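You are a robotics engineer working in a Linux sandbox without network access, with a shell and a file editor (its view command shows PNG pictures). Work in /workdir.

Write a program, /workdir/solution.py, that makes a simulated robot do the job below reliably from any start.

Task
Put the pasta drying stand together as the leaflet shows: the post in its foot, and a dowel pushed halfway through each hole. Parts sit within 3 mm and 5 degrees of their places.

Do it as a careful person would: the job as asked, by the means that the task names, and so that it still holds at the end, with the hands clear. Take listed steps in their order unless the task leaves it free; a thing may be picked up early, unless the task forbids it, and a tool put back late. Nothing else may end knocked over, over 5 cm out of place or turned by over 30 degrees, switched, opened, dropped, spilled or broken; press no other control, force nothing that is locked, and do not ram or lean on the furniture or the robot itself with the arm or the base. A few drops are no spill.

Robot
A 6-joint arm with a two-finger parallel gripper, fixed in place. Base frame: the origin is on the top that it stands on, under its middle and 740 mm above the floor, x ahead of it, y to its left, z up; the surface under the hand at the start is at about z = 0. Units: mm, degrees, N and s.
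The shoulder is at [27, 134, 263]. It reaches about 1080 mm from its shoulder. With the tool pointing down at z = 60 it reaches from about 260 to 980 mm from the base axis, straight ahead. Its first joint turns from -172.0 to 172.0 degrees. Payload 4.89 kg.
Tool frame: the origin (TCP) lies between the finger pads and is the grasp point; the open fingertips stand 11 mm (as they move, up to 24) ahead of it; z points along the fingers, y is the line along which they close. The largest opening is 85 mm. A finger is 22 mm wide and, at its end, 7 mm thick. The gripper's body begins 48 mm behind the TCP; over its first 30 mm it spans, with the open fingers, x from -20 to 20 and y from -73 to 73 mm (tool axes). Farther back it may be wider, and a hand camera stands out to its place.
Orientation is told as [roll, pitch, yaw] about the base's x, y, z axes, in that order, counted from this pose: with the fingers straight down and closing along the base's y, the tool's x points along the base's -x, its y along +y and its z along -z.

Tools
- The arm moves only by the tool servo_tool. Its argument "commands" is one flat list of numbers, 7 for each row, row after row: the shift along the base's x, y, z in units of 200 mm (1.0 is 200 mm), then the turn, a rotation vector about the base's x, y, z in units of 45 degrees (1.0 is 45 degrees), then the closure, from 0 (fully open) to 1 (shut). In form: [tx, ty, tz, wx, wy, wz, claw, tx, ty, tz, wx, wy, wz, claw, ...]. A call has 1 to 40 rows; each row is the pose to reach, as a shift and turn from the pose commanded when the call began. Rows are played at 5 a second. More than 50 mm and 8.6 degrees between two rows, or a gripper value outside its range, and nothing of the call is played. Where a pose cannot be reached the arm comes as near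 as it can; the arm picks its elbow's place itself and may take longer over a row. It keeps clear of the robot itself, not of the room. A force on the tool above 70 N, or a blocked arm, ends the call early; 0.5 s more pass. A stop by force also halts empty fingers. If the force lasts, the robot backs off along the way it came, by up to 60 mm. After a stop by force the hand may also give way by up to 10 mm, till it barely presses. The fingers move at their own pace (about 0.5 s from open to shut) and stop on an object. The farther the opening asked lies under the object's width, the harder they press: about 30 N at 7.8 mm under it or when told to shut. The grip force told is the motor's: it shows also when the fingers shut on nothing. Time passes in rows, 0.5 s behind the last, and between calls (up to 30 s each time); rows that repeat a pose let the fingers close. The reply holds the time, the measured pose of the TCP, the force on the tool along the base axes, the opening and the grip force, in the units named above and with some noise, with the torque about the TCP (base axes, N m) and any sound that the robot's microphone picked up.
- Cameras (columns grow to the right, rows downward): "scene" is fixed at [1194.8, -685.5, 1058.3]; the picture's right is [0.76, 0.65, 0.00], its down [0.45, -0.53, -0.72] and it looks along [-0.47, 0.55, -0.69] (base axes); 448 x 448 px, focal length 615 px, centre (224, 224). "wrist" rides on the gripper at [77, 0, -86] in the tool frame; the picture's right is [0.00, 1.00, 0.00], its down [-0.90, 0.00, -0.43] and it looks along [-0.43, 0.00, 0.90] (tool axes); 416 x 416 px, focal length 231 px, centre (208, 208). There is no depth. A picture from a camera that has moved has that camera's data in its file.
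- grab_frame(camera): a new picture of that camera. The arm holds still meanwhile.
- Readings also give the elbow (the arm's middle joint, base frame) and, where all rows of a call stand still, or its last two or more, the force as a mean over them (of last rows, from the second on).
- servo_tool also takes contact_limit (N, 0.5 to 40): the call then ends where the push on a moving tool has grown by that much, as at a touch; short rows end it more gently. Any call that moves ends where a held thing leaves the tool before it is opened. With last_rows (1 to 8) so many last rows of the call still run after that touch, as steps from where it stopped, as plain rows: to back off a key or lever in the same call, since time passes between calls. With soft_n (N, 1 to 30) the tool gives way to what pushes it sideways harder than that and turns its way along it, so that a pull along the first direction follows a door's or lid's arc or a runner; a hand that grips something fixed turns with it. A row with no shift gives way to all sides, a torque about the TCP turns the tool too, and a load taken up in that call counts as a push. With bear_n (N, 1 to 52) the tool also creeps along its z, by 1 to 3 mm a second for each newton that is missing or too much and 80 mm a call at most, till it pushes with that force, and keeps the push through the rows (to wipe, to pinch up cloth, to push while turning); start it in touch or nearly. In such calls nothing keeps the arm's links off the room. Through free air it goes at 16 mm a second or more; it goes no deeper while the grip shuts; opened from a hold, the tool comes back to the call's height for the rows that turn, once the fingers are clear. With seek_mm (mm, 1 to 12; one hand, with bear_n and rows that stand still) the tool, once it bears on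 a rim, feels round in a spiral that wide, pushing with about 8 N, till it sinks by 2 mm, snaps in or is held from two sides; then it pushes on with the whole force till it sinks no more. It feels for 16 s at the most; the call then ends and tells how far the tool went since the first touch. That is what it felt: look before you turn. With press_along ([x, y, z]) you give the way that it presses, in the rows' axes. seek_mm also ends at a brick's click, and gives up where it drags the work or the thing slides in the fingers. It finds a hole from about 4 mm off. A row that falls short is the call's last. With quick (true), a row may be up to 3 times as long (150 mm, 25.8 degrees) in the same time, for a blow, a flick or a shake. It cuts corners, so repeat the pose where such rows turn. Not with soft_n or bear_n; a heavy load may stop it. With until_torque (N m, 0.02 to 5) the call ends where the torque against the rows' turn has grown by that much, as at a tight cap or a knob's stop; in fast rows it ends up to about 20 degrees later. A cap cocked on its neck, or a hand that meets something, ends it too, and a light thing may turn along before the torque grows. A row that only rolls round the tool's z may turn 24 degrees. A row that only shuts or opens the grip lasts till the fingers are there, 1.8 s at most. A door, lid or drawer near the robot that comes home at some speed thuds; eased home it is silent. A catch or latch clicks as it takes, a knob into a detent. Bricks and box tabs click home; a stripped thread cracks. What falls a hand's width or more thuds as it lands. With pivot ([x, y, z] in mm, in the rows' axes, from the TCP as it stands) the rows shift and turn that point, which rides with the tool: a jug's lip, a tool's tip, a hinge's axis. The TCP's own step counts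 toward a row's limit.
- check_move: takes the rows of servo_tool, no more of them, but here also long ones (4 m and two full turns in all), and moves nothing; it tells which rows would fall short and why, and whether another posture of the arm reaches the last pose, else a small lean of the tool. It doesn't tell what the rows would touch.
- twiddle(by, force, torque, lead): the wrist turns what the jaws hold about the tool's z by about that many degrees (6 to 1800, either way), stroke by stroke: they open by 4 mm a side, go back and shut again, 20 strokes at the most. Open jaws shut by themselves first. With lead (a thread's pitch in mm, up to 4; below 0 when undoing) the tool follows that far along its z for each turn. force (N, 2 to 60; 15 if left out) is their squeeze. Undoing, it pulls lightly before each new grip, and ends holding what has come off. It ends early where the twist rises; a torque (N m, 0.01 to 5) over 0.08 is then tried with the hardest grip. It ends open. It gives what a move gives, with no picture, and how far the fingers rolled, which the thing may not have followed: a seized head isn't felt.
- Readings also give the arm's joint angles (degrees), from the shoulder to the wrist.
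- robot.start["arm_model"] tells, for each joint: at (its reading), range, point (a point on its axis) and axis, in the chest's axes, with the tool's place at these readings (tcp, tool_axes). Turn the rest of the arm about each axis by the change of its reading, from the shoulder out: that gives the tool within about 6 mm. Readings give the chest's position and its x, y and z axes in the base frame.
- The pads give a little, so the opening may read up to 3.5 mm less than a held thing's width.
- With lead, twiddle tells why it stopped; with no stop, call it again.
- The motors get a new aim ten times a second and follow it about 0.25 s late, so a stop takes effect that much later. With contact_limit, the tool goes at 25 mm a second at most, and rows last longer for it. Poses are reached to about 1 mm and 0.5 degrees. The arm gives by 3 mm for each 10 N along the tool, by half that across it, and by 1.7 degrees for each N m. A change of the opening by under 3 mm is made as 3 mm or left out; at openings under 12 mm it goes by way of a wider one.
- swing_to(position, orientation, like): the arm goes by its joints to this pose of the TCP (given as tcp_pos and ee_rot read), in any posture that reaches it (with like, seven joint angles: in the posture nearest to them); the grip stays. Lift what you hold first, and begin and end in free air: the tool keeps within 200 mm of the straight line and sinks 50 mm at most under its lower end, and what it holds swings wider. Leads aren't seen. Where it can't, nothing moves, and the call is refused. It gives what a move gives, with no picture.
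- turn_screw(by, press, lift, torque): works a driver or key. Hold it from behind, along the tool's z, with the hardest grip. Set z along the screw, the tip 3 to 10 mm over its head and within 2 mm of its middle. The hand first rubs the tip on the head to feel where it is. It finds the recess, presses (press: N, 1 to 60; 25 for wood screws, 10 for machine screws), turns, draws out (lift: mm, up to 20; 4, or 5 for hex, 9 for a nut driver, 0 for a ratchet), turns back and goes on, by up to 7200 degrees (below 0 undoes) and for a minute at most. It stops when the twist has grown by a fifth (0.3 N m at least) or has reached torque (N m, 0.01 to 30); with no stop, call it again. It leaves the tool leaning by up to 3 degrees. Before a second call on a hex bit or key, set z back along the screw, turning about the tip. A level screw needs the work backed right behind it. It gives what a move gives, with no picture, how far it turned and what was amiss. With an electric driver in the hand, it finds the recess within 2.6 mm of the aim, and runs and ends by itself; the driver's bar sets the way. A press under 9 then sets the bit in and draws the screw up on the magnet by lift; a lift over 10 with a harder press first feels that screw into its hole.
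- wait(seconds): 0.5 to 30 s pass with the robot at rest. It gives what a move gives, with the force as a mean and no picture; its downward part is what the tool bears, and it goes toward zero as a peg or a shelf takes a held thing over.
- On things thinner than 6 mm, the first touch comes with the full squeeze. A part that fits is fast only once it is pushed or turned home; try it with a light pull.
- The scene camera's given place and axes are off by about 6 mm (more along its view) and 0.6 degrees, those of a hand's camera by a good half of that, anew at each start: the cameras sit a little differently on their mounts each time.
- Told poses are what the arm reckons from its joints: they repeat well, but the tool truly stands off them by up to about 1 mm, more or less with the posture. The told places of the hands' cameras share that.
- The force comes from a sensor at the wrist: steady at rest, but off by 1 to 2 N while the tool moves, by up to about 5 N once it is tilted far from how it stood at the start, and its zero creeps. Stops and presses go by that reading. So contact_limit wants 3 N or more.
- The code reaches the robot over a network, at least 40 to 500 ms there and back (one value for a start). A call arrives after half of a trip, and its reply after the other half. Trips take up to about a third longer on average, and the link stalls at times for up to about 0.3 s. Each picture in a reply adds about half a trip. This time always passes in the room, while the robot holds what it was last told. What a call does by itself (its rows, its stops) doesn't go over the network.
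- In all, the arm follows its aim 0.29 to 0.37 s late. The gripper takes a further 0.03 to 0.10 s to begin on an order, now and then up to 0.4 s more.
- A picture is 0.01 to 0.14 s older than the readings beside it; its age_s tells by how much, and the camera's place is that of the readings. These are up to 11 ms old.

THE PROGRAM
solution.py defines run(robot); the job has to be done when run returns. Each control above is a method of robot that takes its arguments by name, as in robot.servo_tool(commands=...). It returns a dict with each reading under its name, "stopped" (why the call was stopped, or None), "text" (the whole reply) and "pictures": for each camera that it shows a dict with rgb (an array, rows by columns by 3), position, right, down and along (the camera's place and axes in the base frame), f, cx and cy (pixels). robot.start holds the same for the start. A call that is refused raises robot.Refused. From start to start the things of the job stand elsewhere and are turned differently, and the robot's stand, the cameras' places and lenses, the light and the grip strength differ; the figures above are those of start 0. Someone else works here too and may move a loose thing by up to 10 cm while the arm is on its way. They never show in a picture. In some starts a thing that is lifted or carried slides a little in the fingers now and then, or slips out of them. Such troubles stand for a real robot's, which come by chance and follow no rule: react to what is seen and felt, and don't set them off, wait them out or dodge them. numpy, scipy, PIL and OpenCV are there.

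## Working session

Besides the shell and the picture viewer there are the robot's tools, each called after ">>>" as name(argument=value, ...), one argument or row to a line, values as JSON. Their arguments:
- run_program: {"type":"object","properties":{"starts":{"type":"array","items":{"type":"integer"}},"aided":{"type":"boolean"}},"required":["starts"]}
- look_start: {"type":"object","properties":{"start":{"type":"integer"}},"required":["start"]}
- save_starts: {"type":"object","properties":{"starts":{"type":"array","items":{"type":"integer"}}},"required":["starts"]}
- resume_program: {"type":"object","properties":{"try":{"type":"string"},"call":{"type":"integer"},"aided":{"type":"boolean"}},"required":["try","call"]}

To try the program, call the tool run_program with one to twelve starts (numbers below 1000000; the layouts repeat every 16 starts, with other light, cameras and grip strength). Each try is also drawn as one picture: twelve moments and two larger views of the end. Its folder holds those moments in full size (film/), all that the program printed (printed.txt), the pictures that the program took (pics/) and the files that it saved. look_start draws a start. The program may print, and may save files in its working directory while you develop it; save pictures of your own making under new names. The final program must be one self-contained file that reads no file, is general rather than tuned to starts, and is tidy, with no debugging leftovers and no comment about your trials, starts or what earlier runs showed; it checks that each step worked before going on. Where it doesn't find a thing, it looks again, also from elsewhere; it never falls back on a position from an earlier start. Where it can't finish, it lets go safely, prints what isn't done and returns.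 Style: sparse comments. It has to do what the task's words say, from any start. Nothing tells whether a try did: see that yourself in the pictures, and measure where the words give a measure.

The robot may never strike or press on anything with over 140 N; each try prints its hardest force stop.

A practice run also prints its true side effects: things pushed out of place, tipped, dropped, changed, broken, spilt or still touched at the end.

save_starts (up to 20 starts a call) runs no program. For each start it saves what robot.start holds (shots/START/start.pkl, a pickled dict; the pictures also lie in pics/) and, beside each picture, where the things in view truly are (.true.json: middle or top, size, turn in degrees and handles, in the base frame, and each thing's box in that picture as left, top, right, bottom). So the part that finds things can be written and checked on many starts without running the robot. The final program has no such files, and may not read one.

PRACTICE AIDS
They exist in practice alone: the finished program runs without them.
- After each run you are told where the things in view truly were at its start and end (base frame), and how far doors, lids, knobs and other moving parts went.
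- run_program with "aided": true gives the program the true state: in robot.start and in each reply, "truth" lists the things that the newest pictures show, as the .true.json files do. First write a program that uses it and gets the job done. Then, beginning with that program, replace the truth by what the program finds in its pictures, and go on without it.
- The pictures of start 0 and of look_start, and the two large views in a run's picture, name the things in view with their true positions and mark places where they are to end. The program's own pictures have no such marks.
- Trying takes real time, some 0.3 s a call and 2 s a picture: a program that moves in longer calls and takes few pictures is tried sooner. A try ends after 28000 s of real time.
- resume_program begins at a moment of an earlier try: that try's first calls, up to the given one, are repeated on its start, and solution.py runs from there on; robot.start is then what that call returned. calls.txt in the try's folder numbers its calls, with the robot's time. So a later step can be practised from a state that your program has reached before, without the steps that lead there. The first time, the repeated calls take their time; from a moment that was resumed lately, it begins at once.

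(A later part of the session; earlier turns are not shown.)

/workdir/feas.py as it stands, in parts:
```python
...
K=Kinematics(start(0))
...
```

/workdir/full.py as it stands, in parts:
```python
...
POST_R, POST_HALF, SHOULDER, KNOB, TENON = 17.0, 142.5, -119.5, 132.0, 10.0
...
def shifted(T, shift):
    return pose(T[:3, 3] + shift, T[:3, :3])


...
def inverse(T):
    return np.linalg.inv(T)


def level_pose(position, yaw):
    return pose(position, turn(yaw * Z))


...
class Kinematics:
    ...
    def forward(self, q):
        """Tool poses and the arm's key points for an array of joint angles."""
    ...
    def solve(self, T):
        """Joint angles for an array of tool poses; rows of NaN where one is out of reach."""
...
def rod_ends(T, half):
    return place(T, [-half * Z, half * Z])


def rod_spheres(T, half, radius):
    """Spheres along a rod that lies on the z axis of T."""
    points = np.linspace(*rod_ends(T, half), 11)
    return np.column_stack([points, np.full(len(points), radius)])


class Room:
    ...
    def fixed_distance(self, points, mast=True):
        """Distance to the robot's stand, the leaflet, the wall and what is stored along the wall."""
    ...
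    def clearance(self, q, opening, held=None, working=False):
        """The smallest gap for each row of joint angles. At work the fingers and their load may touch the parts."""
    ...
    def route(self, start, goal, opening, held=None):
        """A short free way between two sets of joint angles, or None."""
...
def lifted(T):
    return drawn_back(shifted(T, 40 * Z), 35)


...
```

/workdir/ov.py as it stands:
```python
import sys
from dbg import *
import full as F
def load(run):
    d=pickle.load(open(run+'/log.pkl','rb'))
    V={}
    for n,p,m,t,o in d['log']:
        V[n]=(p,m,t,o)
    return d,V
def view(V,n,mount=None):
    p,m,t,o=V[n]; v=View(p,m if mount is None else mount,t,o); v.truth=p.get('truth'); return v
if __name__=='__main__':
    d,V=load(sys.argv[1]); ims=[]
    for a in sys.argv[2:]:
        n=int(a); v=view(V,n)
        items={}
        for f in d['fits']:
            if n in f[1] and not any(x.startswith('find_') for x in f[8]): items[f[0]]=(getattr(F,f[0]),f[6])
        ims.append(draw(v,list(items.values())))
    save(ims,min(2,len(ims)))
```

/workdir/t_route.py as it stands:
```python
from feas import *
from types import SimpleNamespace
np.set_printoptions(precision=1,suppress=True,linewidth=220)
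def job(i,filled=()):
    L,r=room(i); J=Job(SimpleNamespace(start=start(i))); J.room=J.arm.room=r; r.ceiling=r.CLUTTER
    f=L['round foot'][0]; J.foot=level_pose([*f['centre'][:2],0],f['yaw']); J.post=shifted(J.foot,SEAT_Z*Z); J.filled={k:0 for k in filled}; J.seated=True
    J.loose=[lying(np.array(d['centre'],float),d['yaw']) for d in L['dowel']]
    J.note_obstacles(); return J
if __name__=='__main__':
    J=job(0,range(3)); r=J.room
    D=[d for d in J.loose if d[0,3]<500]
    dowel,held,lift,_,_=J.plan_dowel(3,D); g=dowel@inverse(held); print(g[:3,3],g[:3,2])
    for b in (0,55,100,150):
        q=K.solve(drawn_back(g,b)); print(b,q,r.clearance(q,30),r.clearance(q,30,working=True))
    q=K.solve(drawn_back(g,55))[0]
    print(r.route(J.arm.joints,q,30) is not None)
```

View /workdir/view/b.png

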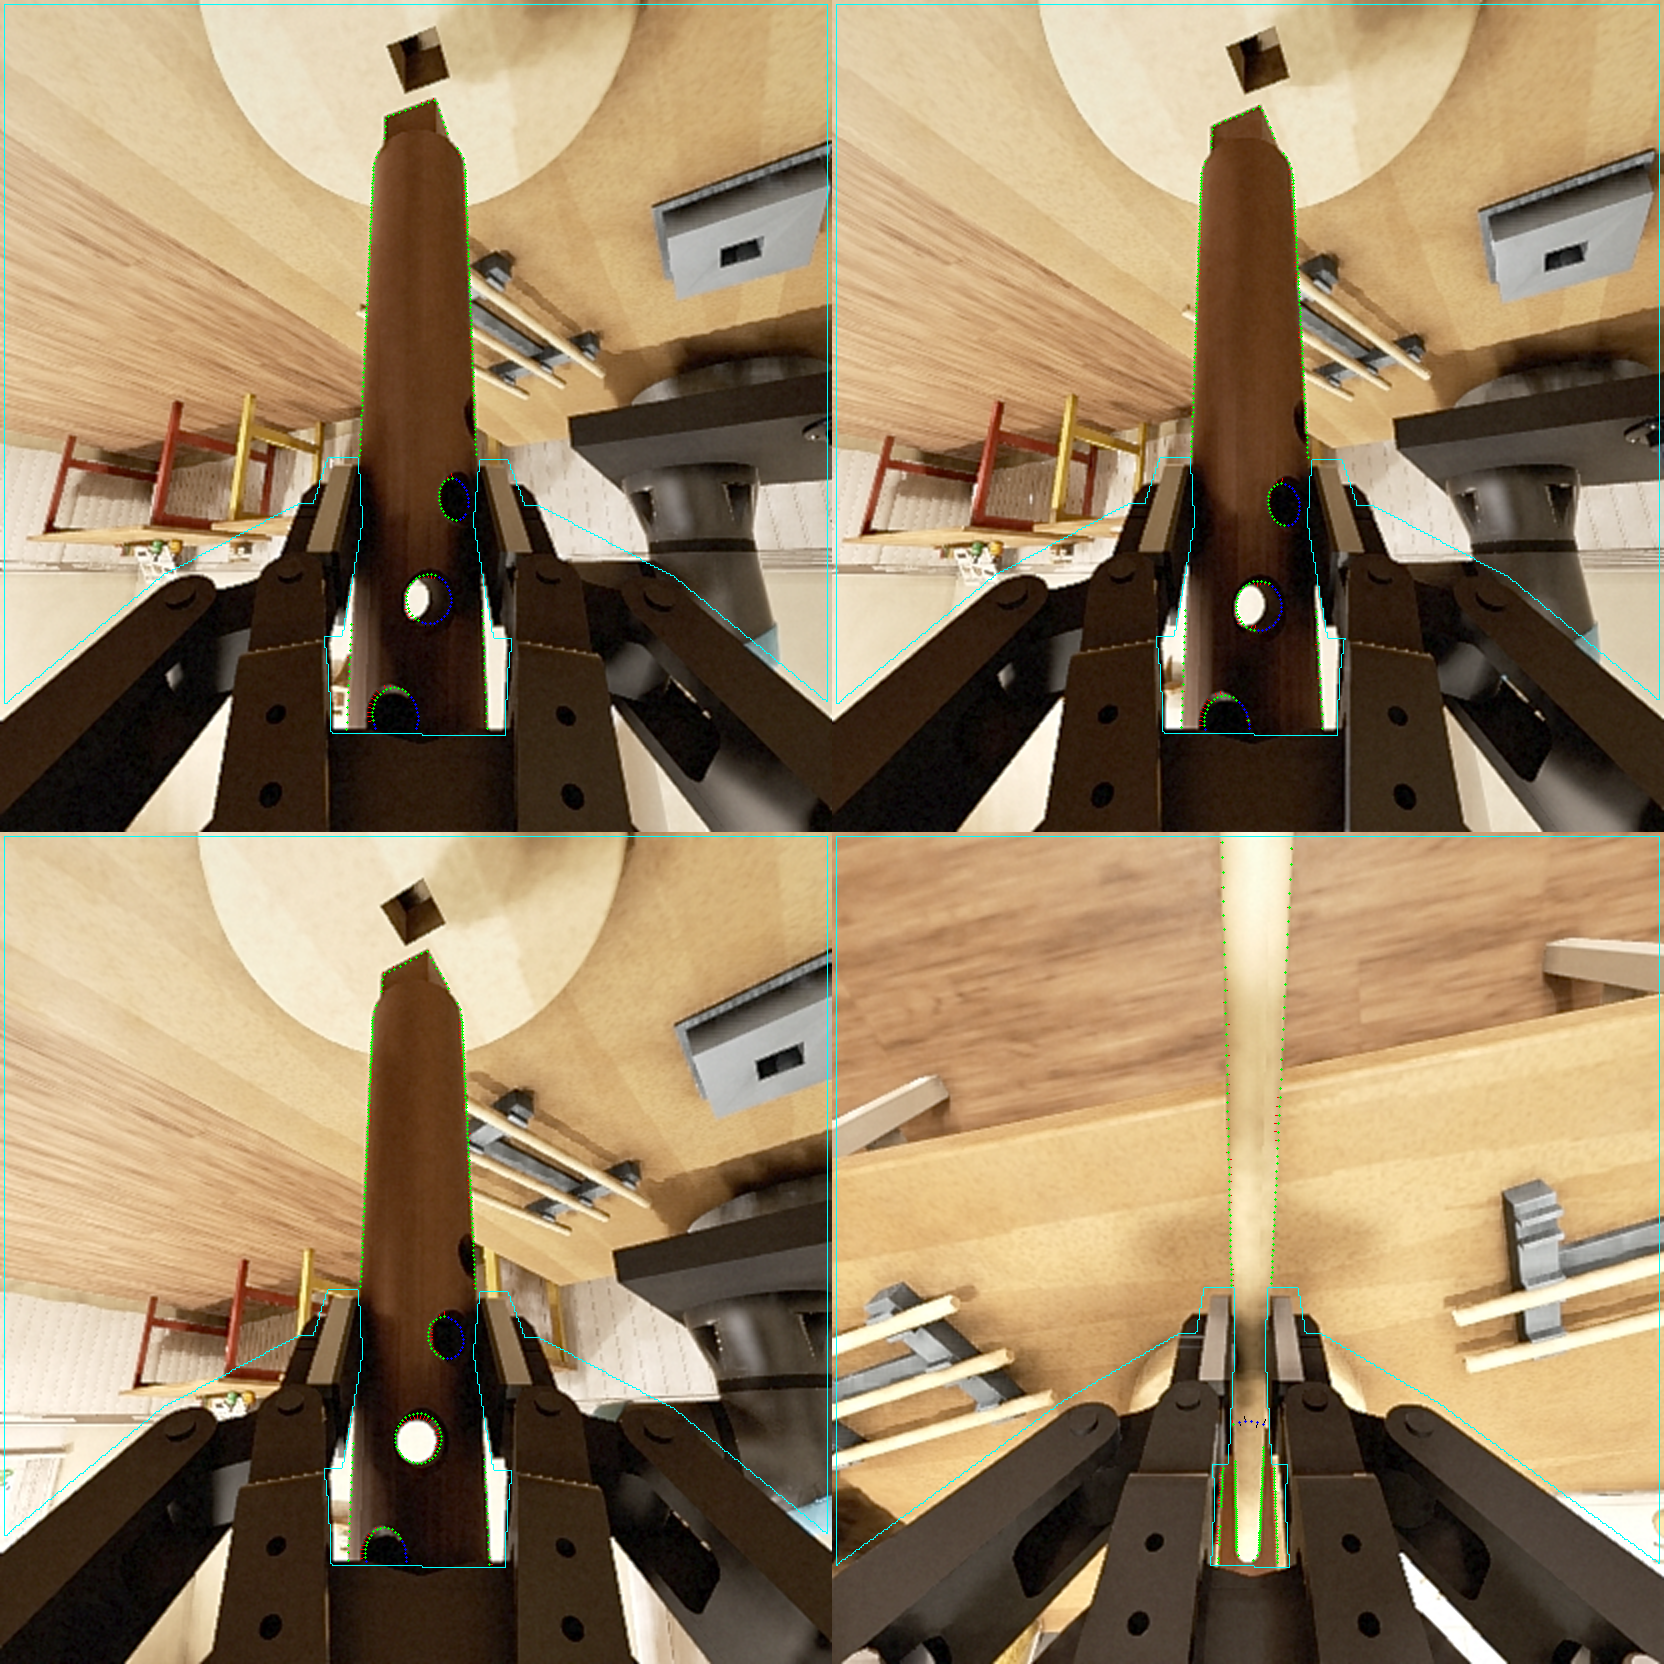

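View /workdir/view/a.png

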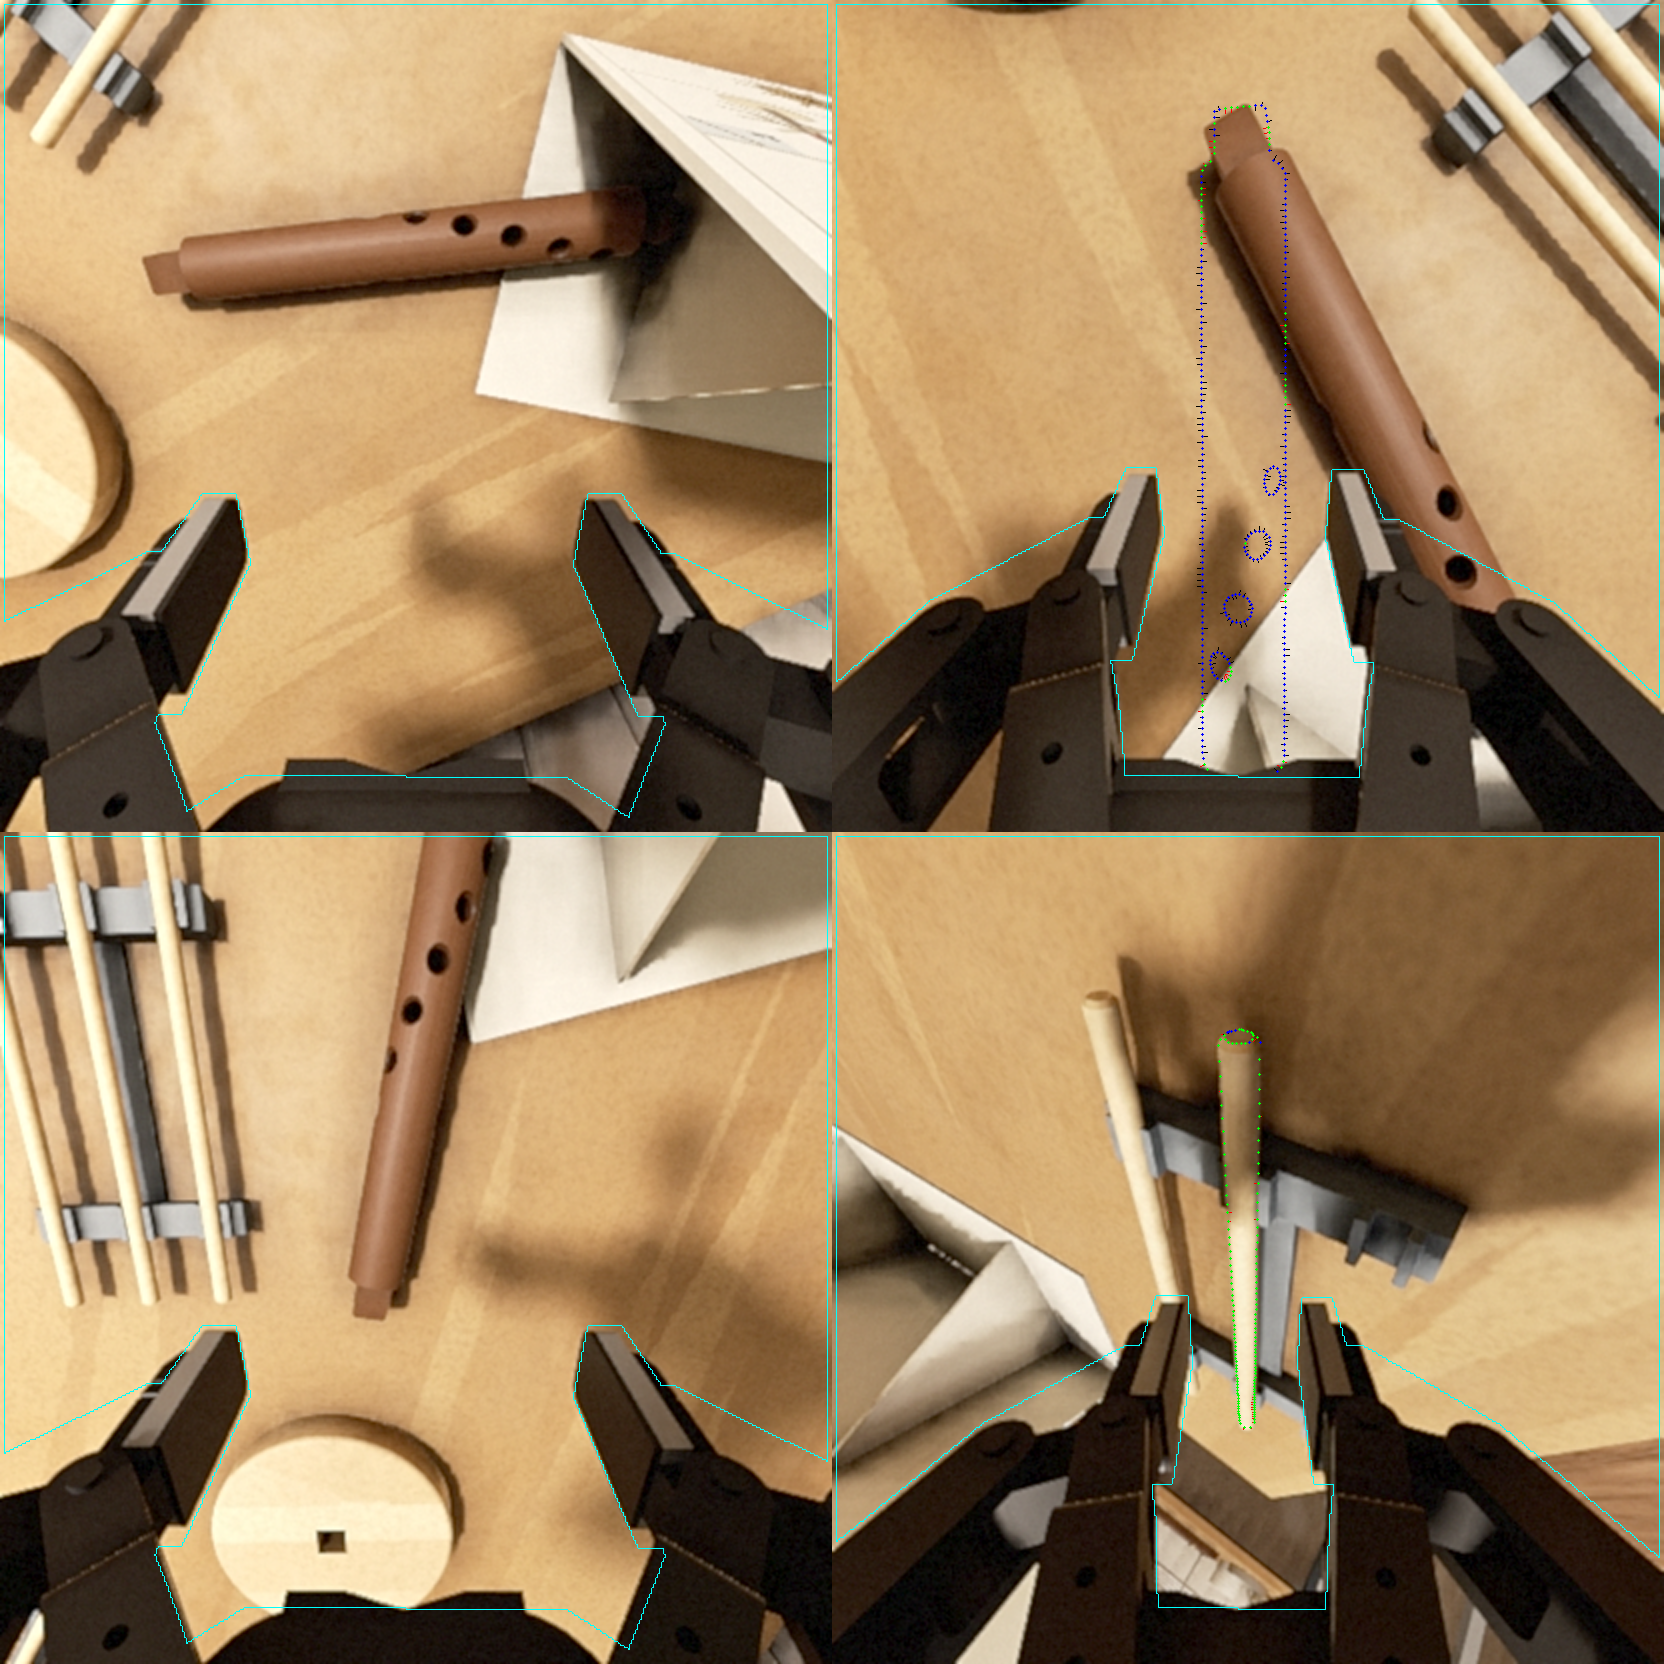

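View /workdir/runs/025_start71/film.png

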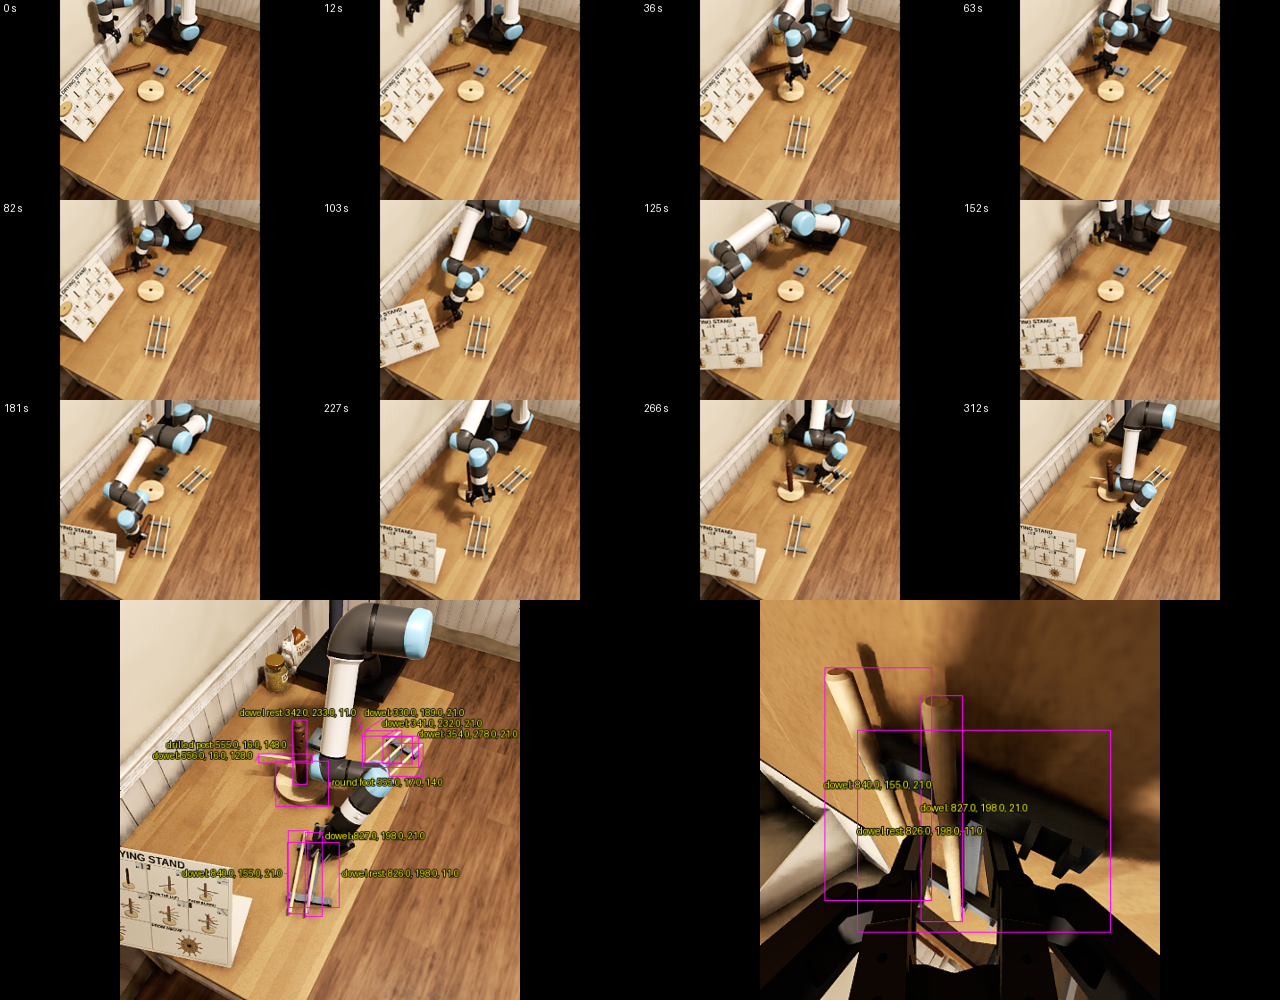

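```bash
cd /workdir; python - <<'E'
import pickle
d=pickle.load(open('runs/025_start71/log.pkl','rb'))
for n,p,m,t,o in d['log']:
    for x in p.get('truth') or []:
        if x['name'] in('leaflet',): print(n,x['centre'],x['yaw'],x['tilt'],x['size'])
E
cut -c1-190 runs/025_start78/out.txt | grep -v "fit DISC\|fit HELD_D" | sed -n 1,130p
```

```text
1 [826.0, -249.0, 133.0] -180.0 0 [420.0, 193.0, 265.0]
11 [826.0, -249.0, 133.0] -180.0 0 [420.0, 193.0, 265.0]
13 [826.0, -249.0, 133.0] -180.0 0 [420.0, 193.0, 265.0]
17 [826.0, -249.0, 133.0] -180.0 0 [420.0, 193.0, 265.0]
21 [826.0, -249.0, 133.0] -180.0 0 [420.0, 193.0, 265.0]
23 [826.0, -249.0, 133.0] -180.0 0 [420.0, 193.0, 265.0]
25 [826.0, -249.0, 133.0] -180.0 0 [420.0, 193.0, 265.0]
27 [826.0, -249.0, 133.0] -180.0 0 [420.0, 193.0, 265.0]
31 [826.0, -249.0, 133.0] -180.0 0 [420.0, 193.0, 265.0]
34 [826.0, -249.0, 133.0] -180.0 0 [420.0, 193.0, 265.0]
37 [826.0, -249.0, 133.0] -180.0 0 [420.0, 193.0, 265.0]
49 [1066.0, -174.0, 133.0] 139.0 0 [420.0, 193.0, 265.0]
52 [1081.0, -121.0, 133.0] 120.0 0 [420.0, 193.0, 265.0]
57 [1082.0, -120.0, 133.0] 119.0 0 [420.0, 193.0, 265.0]
70 [1082.0, -120.0, 133.0] 119.0 0 [420.0, 193.0, 265.0]
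73 [1099.0, -116.0, 133.0] 114.0 0 [420.0, 193.0, 265.0]
78 [1115.0, -99.0, 133.0] 105.0 0 [420.0, 193.0, 265.0]
81 [1115.0, -99.0, 133.0] 105.0 0 [420.0, 193.0, 265.0]
87 [1115.0, -99.0, 133.0] 105.0 0 [420.0, 193.0, 265.0]
> survey [] #0 0s
  > rise [] #1 1s
  find_leaflet [4, 6] [402.1 -90.1   0. ]ERR [-5.3 -6.1  0.3] yaw
  > look_round [] #6 8s
  find_leaflet [4, 6, 9, 10, 11, 12] [412.3 -88.3   0.3]ERR [ 3.8 -5.1  1.3] yaw
  find_post [4, 6, 9, 10, 11, 12] [ 780.4 -354.2   17. ]ERR [ 0.4 -9.2 -0. ] yaw
  > make_room [] #12 18s
    #13 [ 559.9 -196.2  480.3] F [-0.3 -0.3 -0.2] w 0.0 T [0.05, -0.04, 0.01]
    #14 [280.3 -55.7 165.9] F [ 1.5 -0.7 -0.2] w 0.0 T [0.08, 0.08, -0.04]
    #15 [281.2 -51.7 125.3] F [ 1.4 -0.4 -1.2] w 0.0 T [0.02, 0.11, 0.03]
    #16 [289.4  31.  127.2] F [ 0.9 -1.4  0.4] w 0.0 T [0.11, 0.09, -0.06]
    #17 [280.  -56.7 165.2] F [ 1.1 -0.5 -0.7] w 0.0 T [0.02, 0.16, 0.04]
    #18 [280.1 -56.7 165.1] F [ 1.4 -0.  -0.9] w 85.1 T [0.04, 0.13, 0.0]
    #19 [ 547.5 -225.6  479.7] F [-0.7 -0.1 -0.3] w 85.1 T [0.0, -0.11, 0.01]
    #21 [ 564.  -185.   480.1] F [-0.4 -0.4 -0.3] w 85.1 T [0.05, -0.06, 0.02]
    find_leaflet [20, 22] none
    !! the leaflet was not found again
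  !! the leaflet was not found again
> let_go [] #22 39s
> survey [] #22 39s
  > rise [] #23 40s
  find_leaflet [26, 28] none
  > look_round [] #28 47s
  find_leaflet [26, 28, 31, 33, 35, 37] [410.6 -45.3   0.1]ERR [ 2.4 -1.5  0.4] yaw
  find_post [26, 28, 31, 33, 35, 37] [ 782.6 -346.7   17.1]ERR [ 2.6 -1.7  0.1] yaw
  > make_room [] #37 64s
  > calibrate [] #37 64s
    = {}
> seat_post [] #53 85s
  > take_post [] #53 85s
    > locate_post [] #53 85s
      find_post [56] [ 780.8 -344.8   17. ]ERR [0.8 0.2 0. ] yaw 70
    > plan_post [] #56 90s
      = [ 1.3  8.  21.7] z [-0.2 -1.  -0.2] [-0.2  0.1 -1. ] aside False
    fit POST [60] share 0.78 moved [ 0.6 -0.  -0. ] [-0.4  0.  -0. ] ERR [ 1.3 -0.   0. ] yaw 70.8/-19.2 true 71.0 tilt 90.0 true 90
    fit POST [56, 60] share 0.80 moved [ 0.   0.2 -0.2] [ 0.4 -0.1  0.3] ERR [1.2 0.  0.2] yaw 70.7/-19.3 true 71.0 tilt 90.4 true 90
    > take [34.0] #60 97s
      #61 [ 809.  -354.6   59.7] F [-0.1  0.1 -0.7] w 46.4 T [-0.07, -0.05, 0.0]
      #62 [ 801.9 -352.5   25.5] F [-0.1 -0.1 -0.3] w 46.4 T [0.0, -0.05, -0.02]
      #63 [ 801.9 -352.7   25.9] F [-0.2 -0.2  0.1] w 33.3 T [0.01, -0.02, -0.03]
      #64 [ 808.6 -354.3   99. ] F [-0.2  0.3 -2.2] w 33.3 T [-0.02, 0.03, -0.03]
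  > look_at_held_post [] #66 109s
    fit POST [66] share 0.20 moved [-0.7 -3.3 -0.6] [ 2.3 -0.7  2. ] ERR [-47.2  47.5  16. ] yaw 42.0/-45.0 true 48.0 tilt 105.3 true 105
    !! the post has shifted in the fingers
  !! the post has shifted in the fingers
> let_go [] #66 109s
  > release [46] #68 116s
> seat_post [] #70 118s
  > take_post [] #70 118s
    > locate_post [] #70 118s
      find_post [73] [ 847.1 -365.6   17. ]ERR [ 1.1 -0.6 -0. ] yaw
    > plan_post [] #73 122s
      = [-2.8  8.4 81.4] z [ 0.3 -0.9  0.4] [ 0.4 -0.1 -0.9] aside False
    fit POST [76] share 0.70 moved [ 0.9  0.4 -0. ] [-0.1  0.  -0.1] ERR [ 2.1 -0.5 -0. ] yaw 70.8/-19.2 true 71.0 tilt 90.0 true 90
    fit POST [73, 76] share 0.82 moved [-0.4  0.8 -0.5] [0.5 0.2 0.6] ERR [ 1.6 -0.5  0.9] yaw 71.0/-19.2 true 71.0 tilt 90.6 true 90
    > take [34.0] #76 127s
      #77 [ 912.4 -388.4   58.4] F [-0.1 -1.2  1.1] w 46.4 T [0.15, 0.06, 0.07]
      #78 [ 924.7 -392.6   26. ] F [-0.1 -0.8  1.2] w 46.4 T [0.12, 0.05, 0.04]
      #79 [ 924.6 -392.7   26. ] F [-0.3 -0.5  1.5] w 33.6 T [0.09, 0.0, 0.04]
      #80 [ 912.4 -387.7   98.2] F [-0.2 -0.8 -0.7] w 33.6 T [0.09, -0.09, 0.04]
  > look_at_held_post [] #82 140s
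    fit POST [82] share 0.20 moved [0.4 2.1 1.5] [ 2.   0.4 -0.6] ERR [ 5.3 -4.1  1.4] yaw 59.2/-45.6 true 60.0 tilt 139.0 true 137
    !! the post has shifted in the fingers
  !! the post has shifted in the fingers
> let_go [] #82 141s
  > release [46] #84 150s
> seat_post [] #86 152s
  > take_post [] #86 152s
    > locate_post [] #86 152s
      find_post [89] [ 846.8 -365.3   17. ]ERR [ 0.8 -0.3 -0. ] yaw
    > plan_post [] #89 157s
      = [ -2.3   7.8 -23.3] z [ 0.3 -0.9 -0.2] [-0.2  0.1 -1. ] aside False
    fit POST [93] share 0.77 moved [-0.  -0.1 -0. ] [-0.4 -0.  -0.2] ERR [ 0.8 -0.4 -0. ] yaw 70.6/-19.4 true 71.0 tilt 90.0 true 90
    fit POST [89, 93] share 0.84 moved [ 0.1 -0.2  0. ] [-0.   0.1  0.2] ERR [ 0.8 -0.4 -0.2] yaw 70.6/-19.4 true 71.0 tilt 90.0 true 90
    > take [34.0] #93 167s
      #94 [ 831.7 -359.4   59.3] F [ 0.1 -0.6 -0.7] w 46.4 T [0.05, -0.01, -0.03]
      #95 [ 824.6 -358.    24.9] F [-0.1  0.1 -0.2] w 46.4 T [-0.03, -0.04, -0.01]
      #96 [ 824.5 -358.1   25. ] F [-0.2  0.1  0.1] w 33.6 T [-0.02, -0.07, 0.0]
      #97 [ 831.7 -359.8   99.2] F [-0.4  0.  -1.9] w 33.6 T [0.04, -0.02, -0.03]
  > look_at_held_post [] #100 187s
    fit POST [100] share 0.70 moved [ 0.8 -0.2  1. ] [-0.3 -0.1 -5. ] ERR [-2.1  0.3  1.2] yaw -118.7/164.9 true -116.0 tilt 52.8 true 53
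  fit FOOT [100] share 0.88 moved [-0.3 -0.5 -0. ] [-0.  -0.  -0.8] ERR [-0.5 -0.6 -0.6] yaw -21.9/-139.7 true -22.0 tilt 0.0 true 0
  > look_at_held_post [] #102 193s
    fit POST [102] share 0.43 moved [-0.4  0.4  0.5] [-0.3  0.1 -0.2] ERR [ 0.7 -0.4  0.9] yaw -111.5/-61.5 true -108.0 tilt 0.5 true 0
  > lower_post [] #102 193s
    #103 [ 541.3 -296.3  158.2] F [ 3.4 -1.6 -1. ] w 33.6 T [0.07, -0.13, -0.26]
    #104 [ 541.2 -296.3  154.5] F [ 3.3 -1.9 -0.6] w 33.6 T [0.09, -0.18, -0.33]
    #105 STOP stopped in row 6: the force on the tool changed by as much as was asked; the commanded pose now lies on the row's line, as far along as the tool got ['tcp_pos: [541.3, -296.3, 
    #106 [ 545.3 -292.5  144.3] F [ 3.  -1.6  7.2] w 33.3 T [-0.16, 0.19, -0.28]
    #107 [ 546.6 -292.6  143.7] F [ 3.  -3.8  8.3] w 33.3 T [-0.22, 0.01, -0.4]
    = False
  > look_at_held_post [] #110 231s
    fit POST [110] share 0.45 moved [-1.5 -0.6  2.2] [-2.4 -1.4  8.6] ERR [ 0.4 -0.3  0.9] yaw -102.2/8.2 true -99.0 tilt 2.7 true 2
  > lower_post [] #110 231s
    #111 [ 541.4 -297.8  155.5] F [ 3.  -1.2 -1.1] w 33.3 T [0.05, -0.07, -0.16]
    #112 [ 541.3 -297.8  151.4] F [ 3.  -1.3 -0.9] w 33.3 T [0.05, -0.12, -0.15]
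    #113 STOP stopped in row 6: the force on the tool changed by as much as was asked; the commanded pose now lies on the row's line, as far along as the tool got ['tcp_pos: [541.0, -297.2, 
    #114 STOP stopped in row 5: it sank and bears again, or is held from two sides; the commanded pose is now the measured one ['tcp_pos: [541.1, -300.0, 122.1]', 'ft_force: [3.1, -0.9, 1.4]
    = True
  > release [52] #114 252s
  > check_stand [(0, 3)] #116 256s
    fit SEATED_POST [119, 121] share 0.90 moved [ 0.2  0.3 -0. ] [-0.1  0.2  0. ] ERR [-0.9  0.3 -0.5] yaw -111.1/27.9 true -110.0 tilt 0.2 true 0
> fill_hole [0] #121 264s
  > insert_dowel [0] #121 264s
    > take_dowel [0] #121 264s
      > locate_dowel [0] #121 264s
        > plan_dowel [0] #122 266s
          = [ 822.6 -187.9   21. ] ((180, 0), 130) draw [0. 0. 2.]
        find_dowels [124] [ 823.2 -186.1   21. ]ERR [-0.8 -1.1 -0. ] yaw | [ 825.4 -279.2   21. ]ERR [-1.6 -2.2 -0. ] yaw | [ 824.4 -231.    21. ]ERR [-0.6 -1.  -0. ] yaw
        > plan_dowel [0] #124 270s
          = [ 823.2 -186.1   21. ] ((180, 0), 130) draw [0. 0. 2.]
      > take [10.0] #127 275s
        #128 [ 756.6 -170.3   62.7] F [ 0.4 -1.4  1.6] w 30.4 T [0.26, 0.17, 0.08]
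        #129 [ 771.6 -182.6   33.6] F [ 0.1 -1.5  2.1] w 30.4 T [0.29, 0.21, 0.1]
        #130 [ 771.6 -182.6   33.5] F [ 0.1 -1.6  2.2] w 9.9 T [0.3, 0.19, 0.12]
        #131 [ 771.3 -182.7  108.1] F [ 0.5 -1.5  1.2] w 9.9 T [0.3, 0.18, 0.1]
    > aim [0, 180, 0] #131 283s
      fit SEATED_POST [133] share 0.88 moved [ 0.  -0.8  0.9] [ 0.3  0.  -0. ] ERR [ 0.5 -0.2  0.4] yaw -111.1/-0.5 true -110.0 tilt 0.4 true 0
    > push [0, -24, 130.0] #134 295s
      #135 [ 459.5 -488.6  147.6] F [-0.1 -1.1 -0.4] w 9.9 T [0.16, -0.03, -0.01]
      #136 [ 463.5 -480.3  147.3] F [-0.1 -1.  -0.1] w 9.9 T [0.11, -0.03, -0.02]
      #137 [ 467.2 -470.   147.3] F [-0.1 -1.1  0. ] w 9.9 T [0.15, 0.0, 0.04]
      #138 [ 469.9 -461.   145.9] F [-0.  -0.9  0.2] w 9.9 T [0.09, -0.01, 0.01]
      #139 [ 474.3 -451.5  145.7] F [-0.3 -0.8 -0.1] w 9.9 T [0.03, -0.03, -0.01]
      #140 [ 477.1 -442.4  146.1] F [-0.1 -1.  -0.4] w 9.9 T [0.07, -0.03, -0.01]
      #141 [ 480.9 -433.   145.8] F [ 0.1 -1.2 -0.4] w 9.9 T [0.06, 0.04, 0.01]
      #142 [ 487.2 -417.8  145.1] F [-0.2 -0.8 -0.5] w 9.9 T [0.02, -0.04, -0.03]
      #143 [ 492.6 -403.4  144.4] F [-0.1 -1.1  0.4] w 9.9 T [0.2, -0.07, -0.01]
      #144 [ 498.2 -387.8  143.9] F [-0.6 -0.9 -0.4] w 9.9 T [0.13, -0.08, -0.01]
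      #145 [ 503.9 -373.9  143.6] F [-0.  -0.9 -0.4] w 9.9 T [0.11, 0.0, 0.0]
```

```bash
cd /workdir; ls runs/025_start71 runs/025_start71/film; sed -n 38,48p runs/025_start71/calls.txt | cut -c1-300
```

```text
runs/025_start71:
calls.txt
film
film.png
log.pkl
out.txt
pics
printed.txt
solution.py

runs/025_start71/film:
00_0s.png
01_12s.png
02_36s.png
03_63s.png
04_82s.png
05_103s.png
06_125s.png
07_152s.png
08_181s.png
09_227s.png
10_266s.png
11_312s.png
38 79.5 s servo_tool
39 82.4 s servo_tool
40 84.2 s servo_tool
41 86.9 s servo_tool
42 91.8 s servo_tool
43 93.1 s servo_tool
44 97.2 s servo_tool
45 98.9 s servo_tool
46 101.3 s servo_tool
47 103.0 s servo_tool
48 107.6 s servo_tool
```

```bash
cd /workdir; cat > t_l7.py <<'E'
from t_route import *
from ov import load,view
d,V=load('runs/025_start71')
J=job(7); r=J.room; J.filled={}; r.rods=[]
r.leaflet=level_pose((824.2,-152,0),180)
f=[f for f in d['fits'] if f[1]==[34,37]][0]; post=f[6]; print('post',post[:3,3],post[:3,2], rod_ends(post,POST_HALF))
near=V[37][2]; grasp=shifted(near,80*near[:3,2]); held=inverse(grasp)@post; load_=rod_spheres(held,POST_HALF,POST_R)
q0=K.solve(lifted(grasp))[0]; q1=np.array([-5.8, 52.0, 87.3, 158.3, 103.1, 14.8]); T1=K.forward(q1)[0][0]; T1=shifted(T1,-8*Z)
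print('aside',(T1@held)[:3,3],(T1@held)[:3,2])
q1=K.solve(lifted(T1))[0]
print(q0,q1,r.clearance([q0,q1],33,load_))
w=r.route(q0,q1,33,load_)
for q in w[::2]:
    T=K.forward(q)[0][0]; P=rod_ends(T@held,POST_HALF); print(q,T[:3,3],P[0],P[1],r.clearance(q,33,load_),r.fixed_distance(np.linspace(*P,11)).min().round())
E
python t_l7.py
```

```text
post [ 448.18 -201.73   17.63] [ 0.72 -0.69 -0.01] [[ 345.64 -102.78   18.63]
 [ 550.71 -300.68   16.64]]
aside [853.24 -11.92  17.67] [ 0.91 -0.41 -0.01]
[-39.33  16.57 151.23 189.37  98.35   1.66] [ -5.13  44.78  89.3  152.93 103.32  15.45] [-60.68  35.62]
[-39.33  16.57 151.23 189.37  98.35   1.66] [ 420.62 -167.63  101.29] [339.01 -90.78  90.83] [ 544.09 -288.68   88.84] [-60.68] -44.0
[-37.81  16.76 149.89 188.08  98.59   2.32] [ 431.08 -164.07  102.38] [348.39 -88.39  91.99] [ 556.27 -283.34   89.81] [-55.34] -38.0
[-34.79  17.12 147.2  185.49  99.06   3.65] [ 452.08 -155.56  105.01] [367.25 -82.26  94.75] [ 580.62 -271.18   92.24] [-43.18] -26.0
[-31.76  17.49 144.51 182.9   99.53   4.97] [ 473.02 -145.15  108.27] [386.12 -74.3   98.12] [ 604.81 -257.03   95.32] [-29.03] -12.0
[-28.73  17.86 141.82 180.31 100.     6.29] [ 493.73 -132.83  112.14] [404.83 -64.49 102.08] [ 628.67 -240.88   99.06] [-31.47] -14.0
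[-25.7   18.23 139.13 177.72 100.47   7.61] [ 514.05 -118.6   116.62] [423.22 -52.83 106.63] [ 652.02 -222.72  103.43] [-25.35] -8.0
[-22.67  18.59 136.44 175.13 100.94   8.94] [ 533.79 -102.46  121.7 ] [441.11 -39.33 111.76] [ 674.7  -202.58  108.44] [-5.46] 12.0
[-19.65  18.96 133.75 172.54 101.41  10.26] [552.8  -84.45 127.37] [458.33 -24.01 117.44] [ 696.52 -180.47  114.07] [16.44] 33.0
[-16.62  19.33 131.06 169.95 101.88  11.58] [570.89 -64.6  133.61] [474.72  -6.91 123.68] [ 717.32 -156.45  120.32] [40.29] 57.0
[-13.59  19.69 128.37 167.36 102.35  12.91] [587.9  -42.99 140.42] [490.11  11.91 130.46] [ 736.92 -130.58  127.17] [66.05] 83.0
[-10.56  20.06 125.68 164.77 102.82  14.23] [603.67 -19.67 147.77] [504.34  32.38 137.77] [ 755.16 -102.93  134.61] [81.61] 111.0
[ -7.53  20.43 122.99 162.18 103.29  15.55] [618.04   5.26 155.67] [517.25  54.41 145.59] [771.88 -73.59 142.62] [86.75] 140.0
[ -4.51  20.79 120.3  159.59 103.76  16.87] [630.86  31.7  164.08] [528.7  77.9 153.9] [786.92 -42.67 151.19] [86.75] 171.0
[ -3.14  22.56 116.98 157.94 103.95  17.4 ] [649.84  43.49 165.89] [547.03  88.2  155.66] [806.97 -28.62 153.09] [86.75] 184.0
[ -3.42  25.74 113.03 157.22 103.86  17.12] [675.79  39.39 159.86] [572.98  84.1  149.63] [832.92 -32.72 147.05] [86.75] 177.0
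[ -3.7   28.91 109.07 156.51 103.77  16.84] [701.1   35.08 152.71] [598.29  79.79 142.48] [858.24 -37.03 139.89] [86.75] 170.0
[ -3.99  32.09 105.12 155.79 103.68  16.56] [725.71  30.57 144.47] [622.9   75.28 134.24] [882.84 -41.54 131.65] [78.65] 162.0
[ -4.27  35.26 101.16 155.08 103.59  16.29] [749.55  25.86 135.18] [646.73  70.58 124.95] [906.68 -46.25 122.37] [69.37] 153.0
[ -4.56  38.43  97.21 154.36 103.5   16.01] [772.55  20.99 124.88] [669.74  65.7  114.65] [929.68 -51.12 112.07] [59.07] 144.0
[ -4.84  41.61  93.26 153.65 103.41  15.73] [794.67  15.96 113.61] [691.86  60.67 103.38] [951.8  -56.15 100.8 ] [47.8] 134.0
[ -5.13  44.78  89.3  152.93 103.32  15.45] [815.84  10.79 101.42] [713.02  55.5   91.18] [972.97 -61.31  88.62] [35.62] 123.0
```

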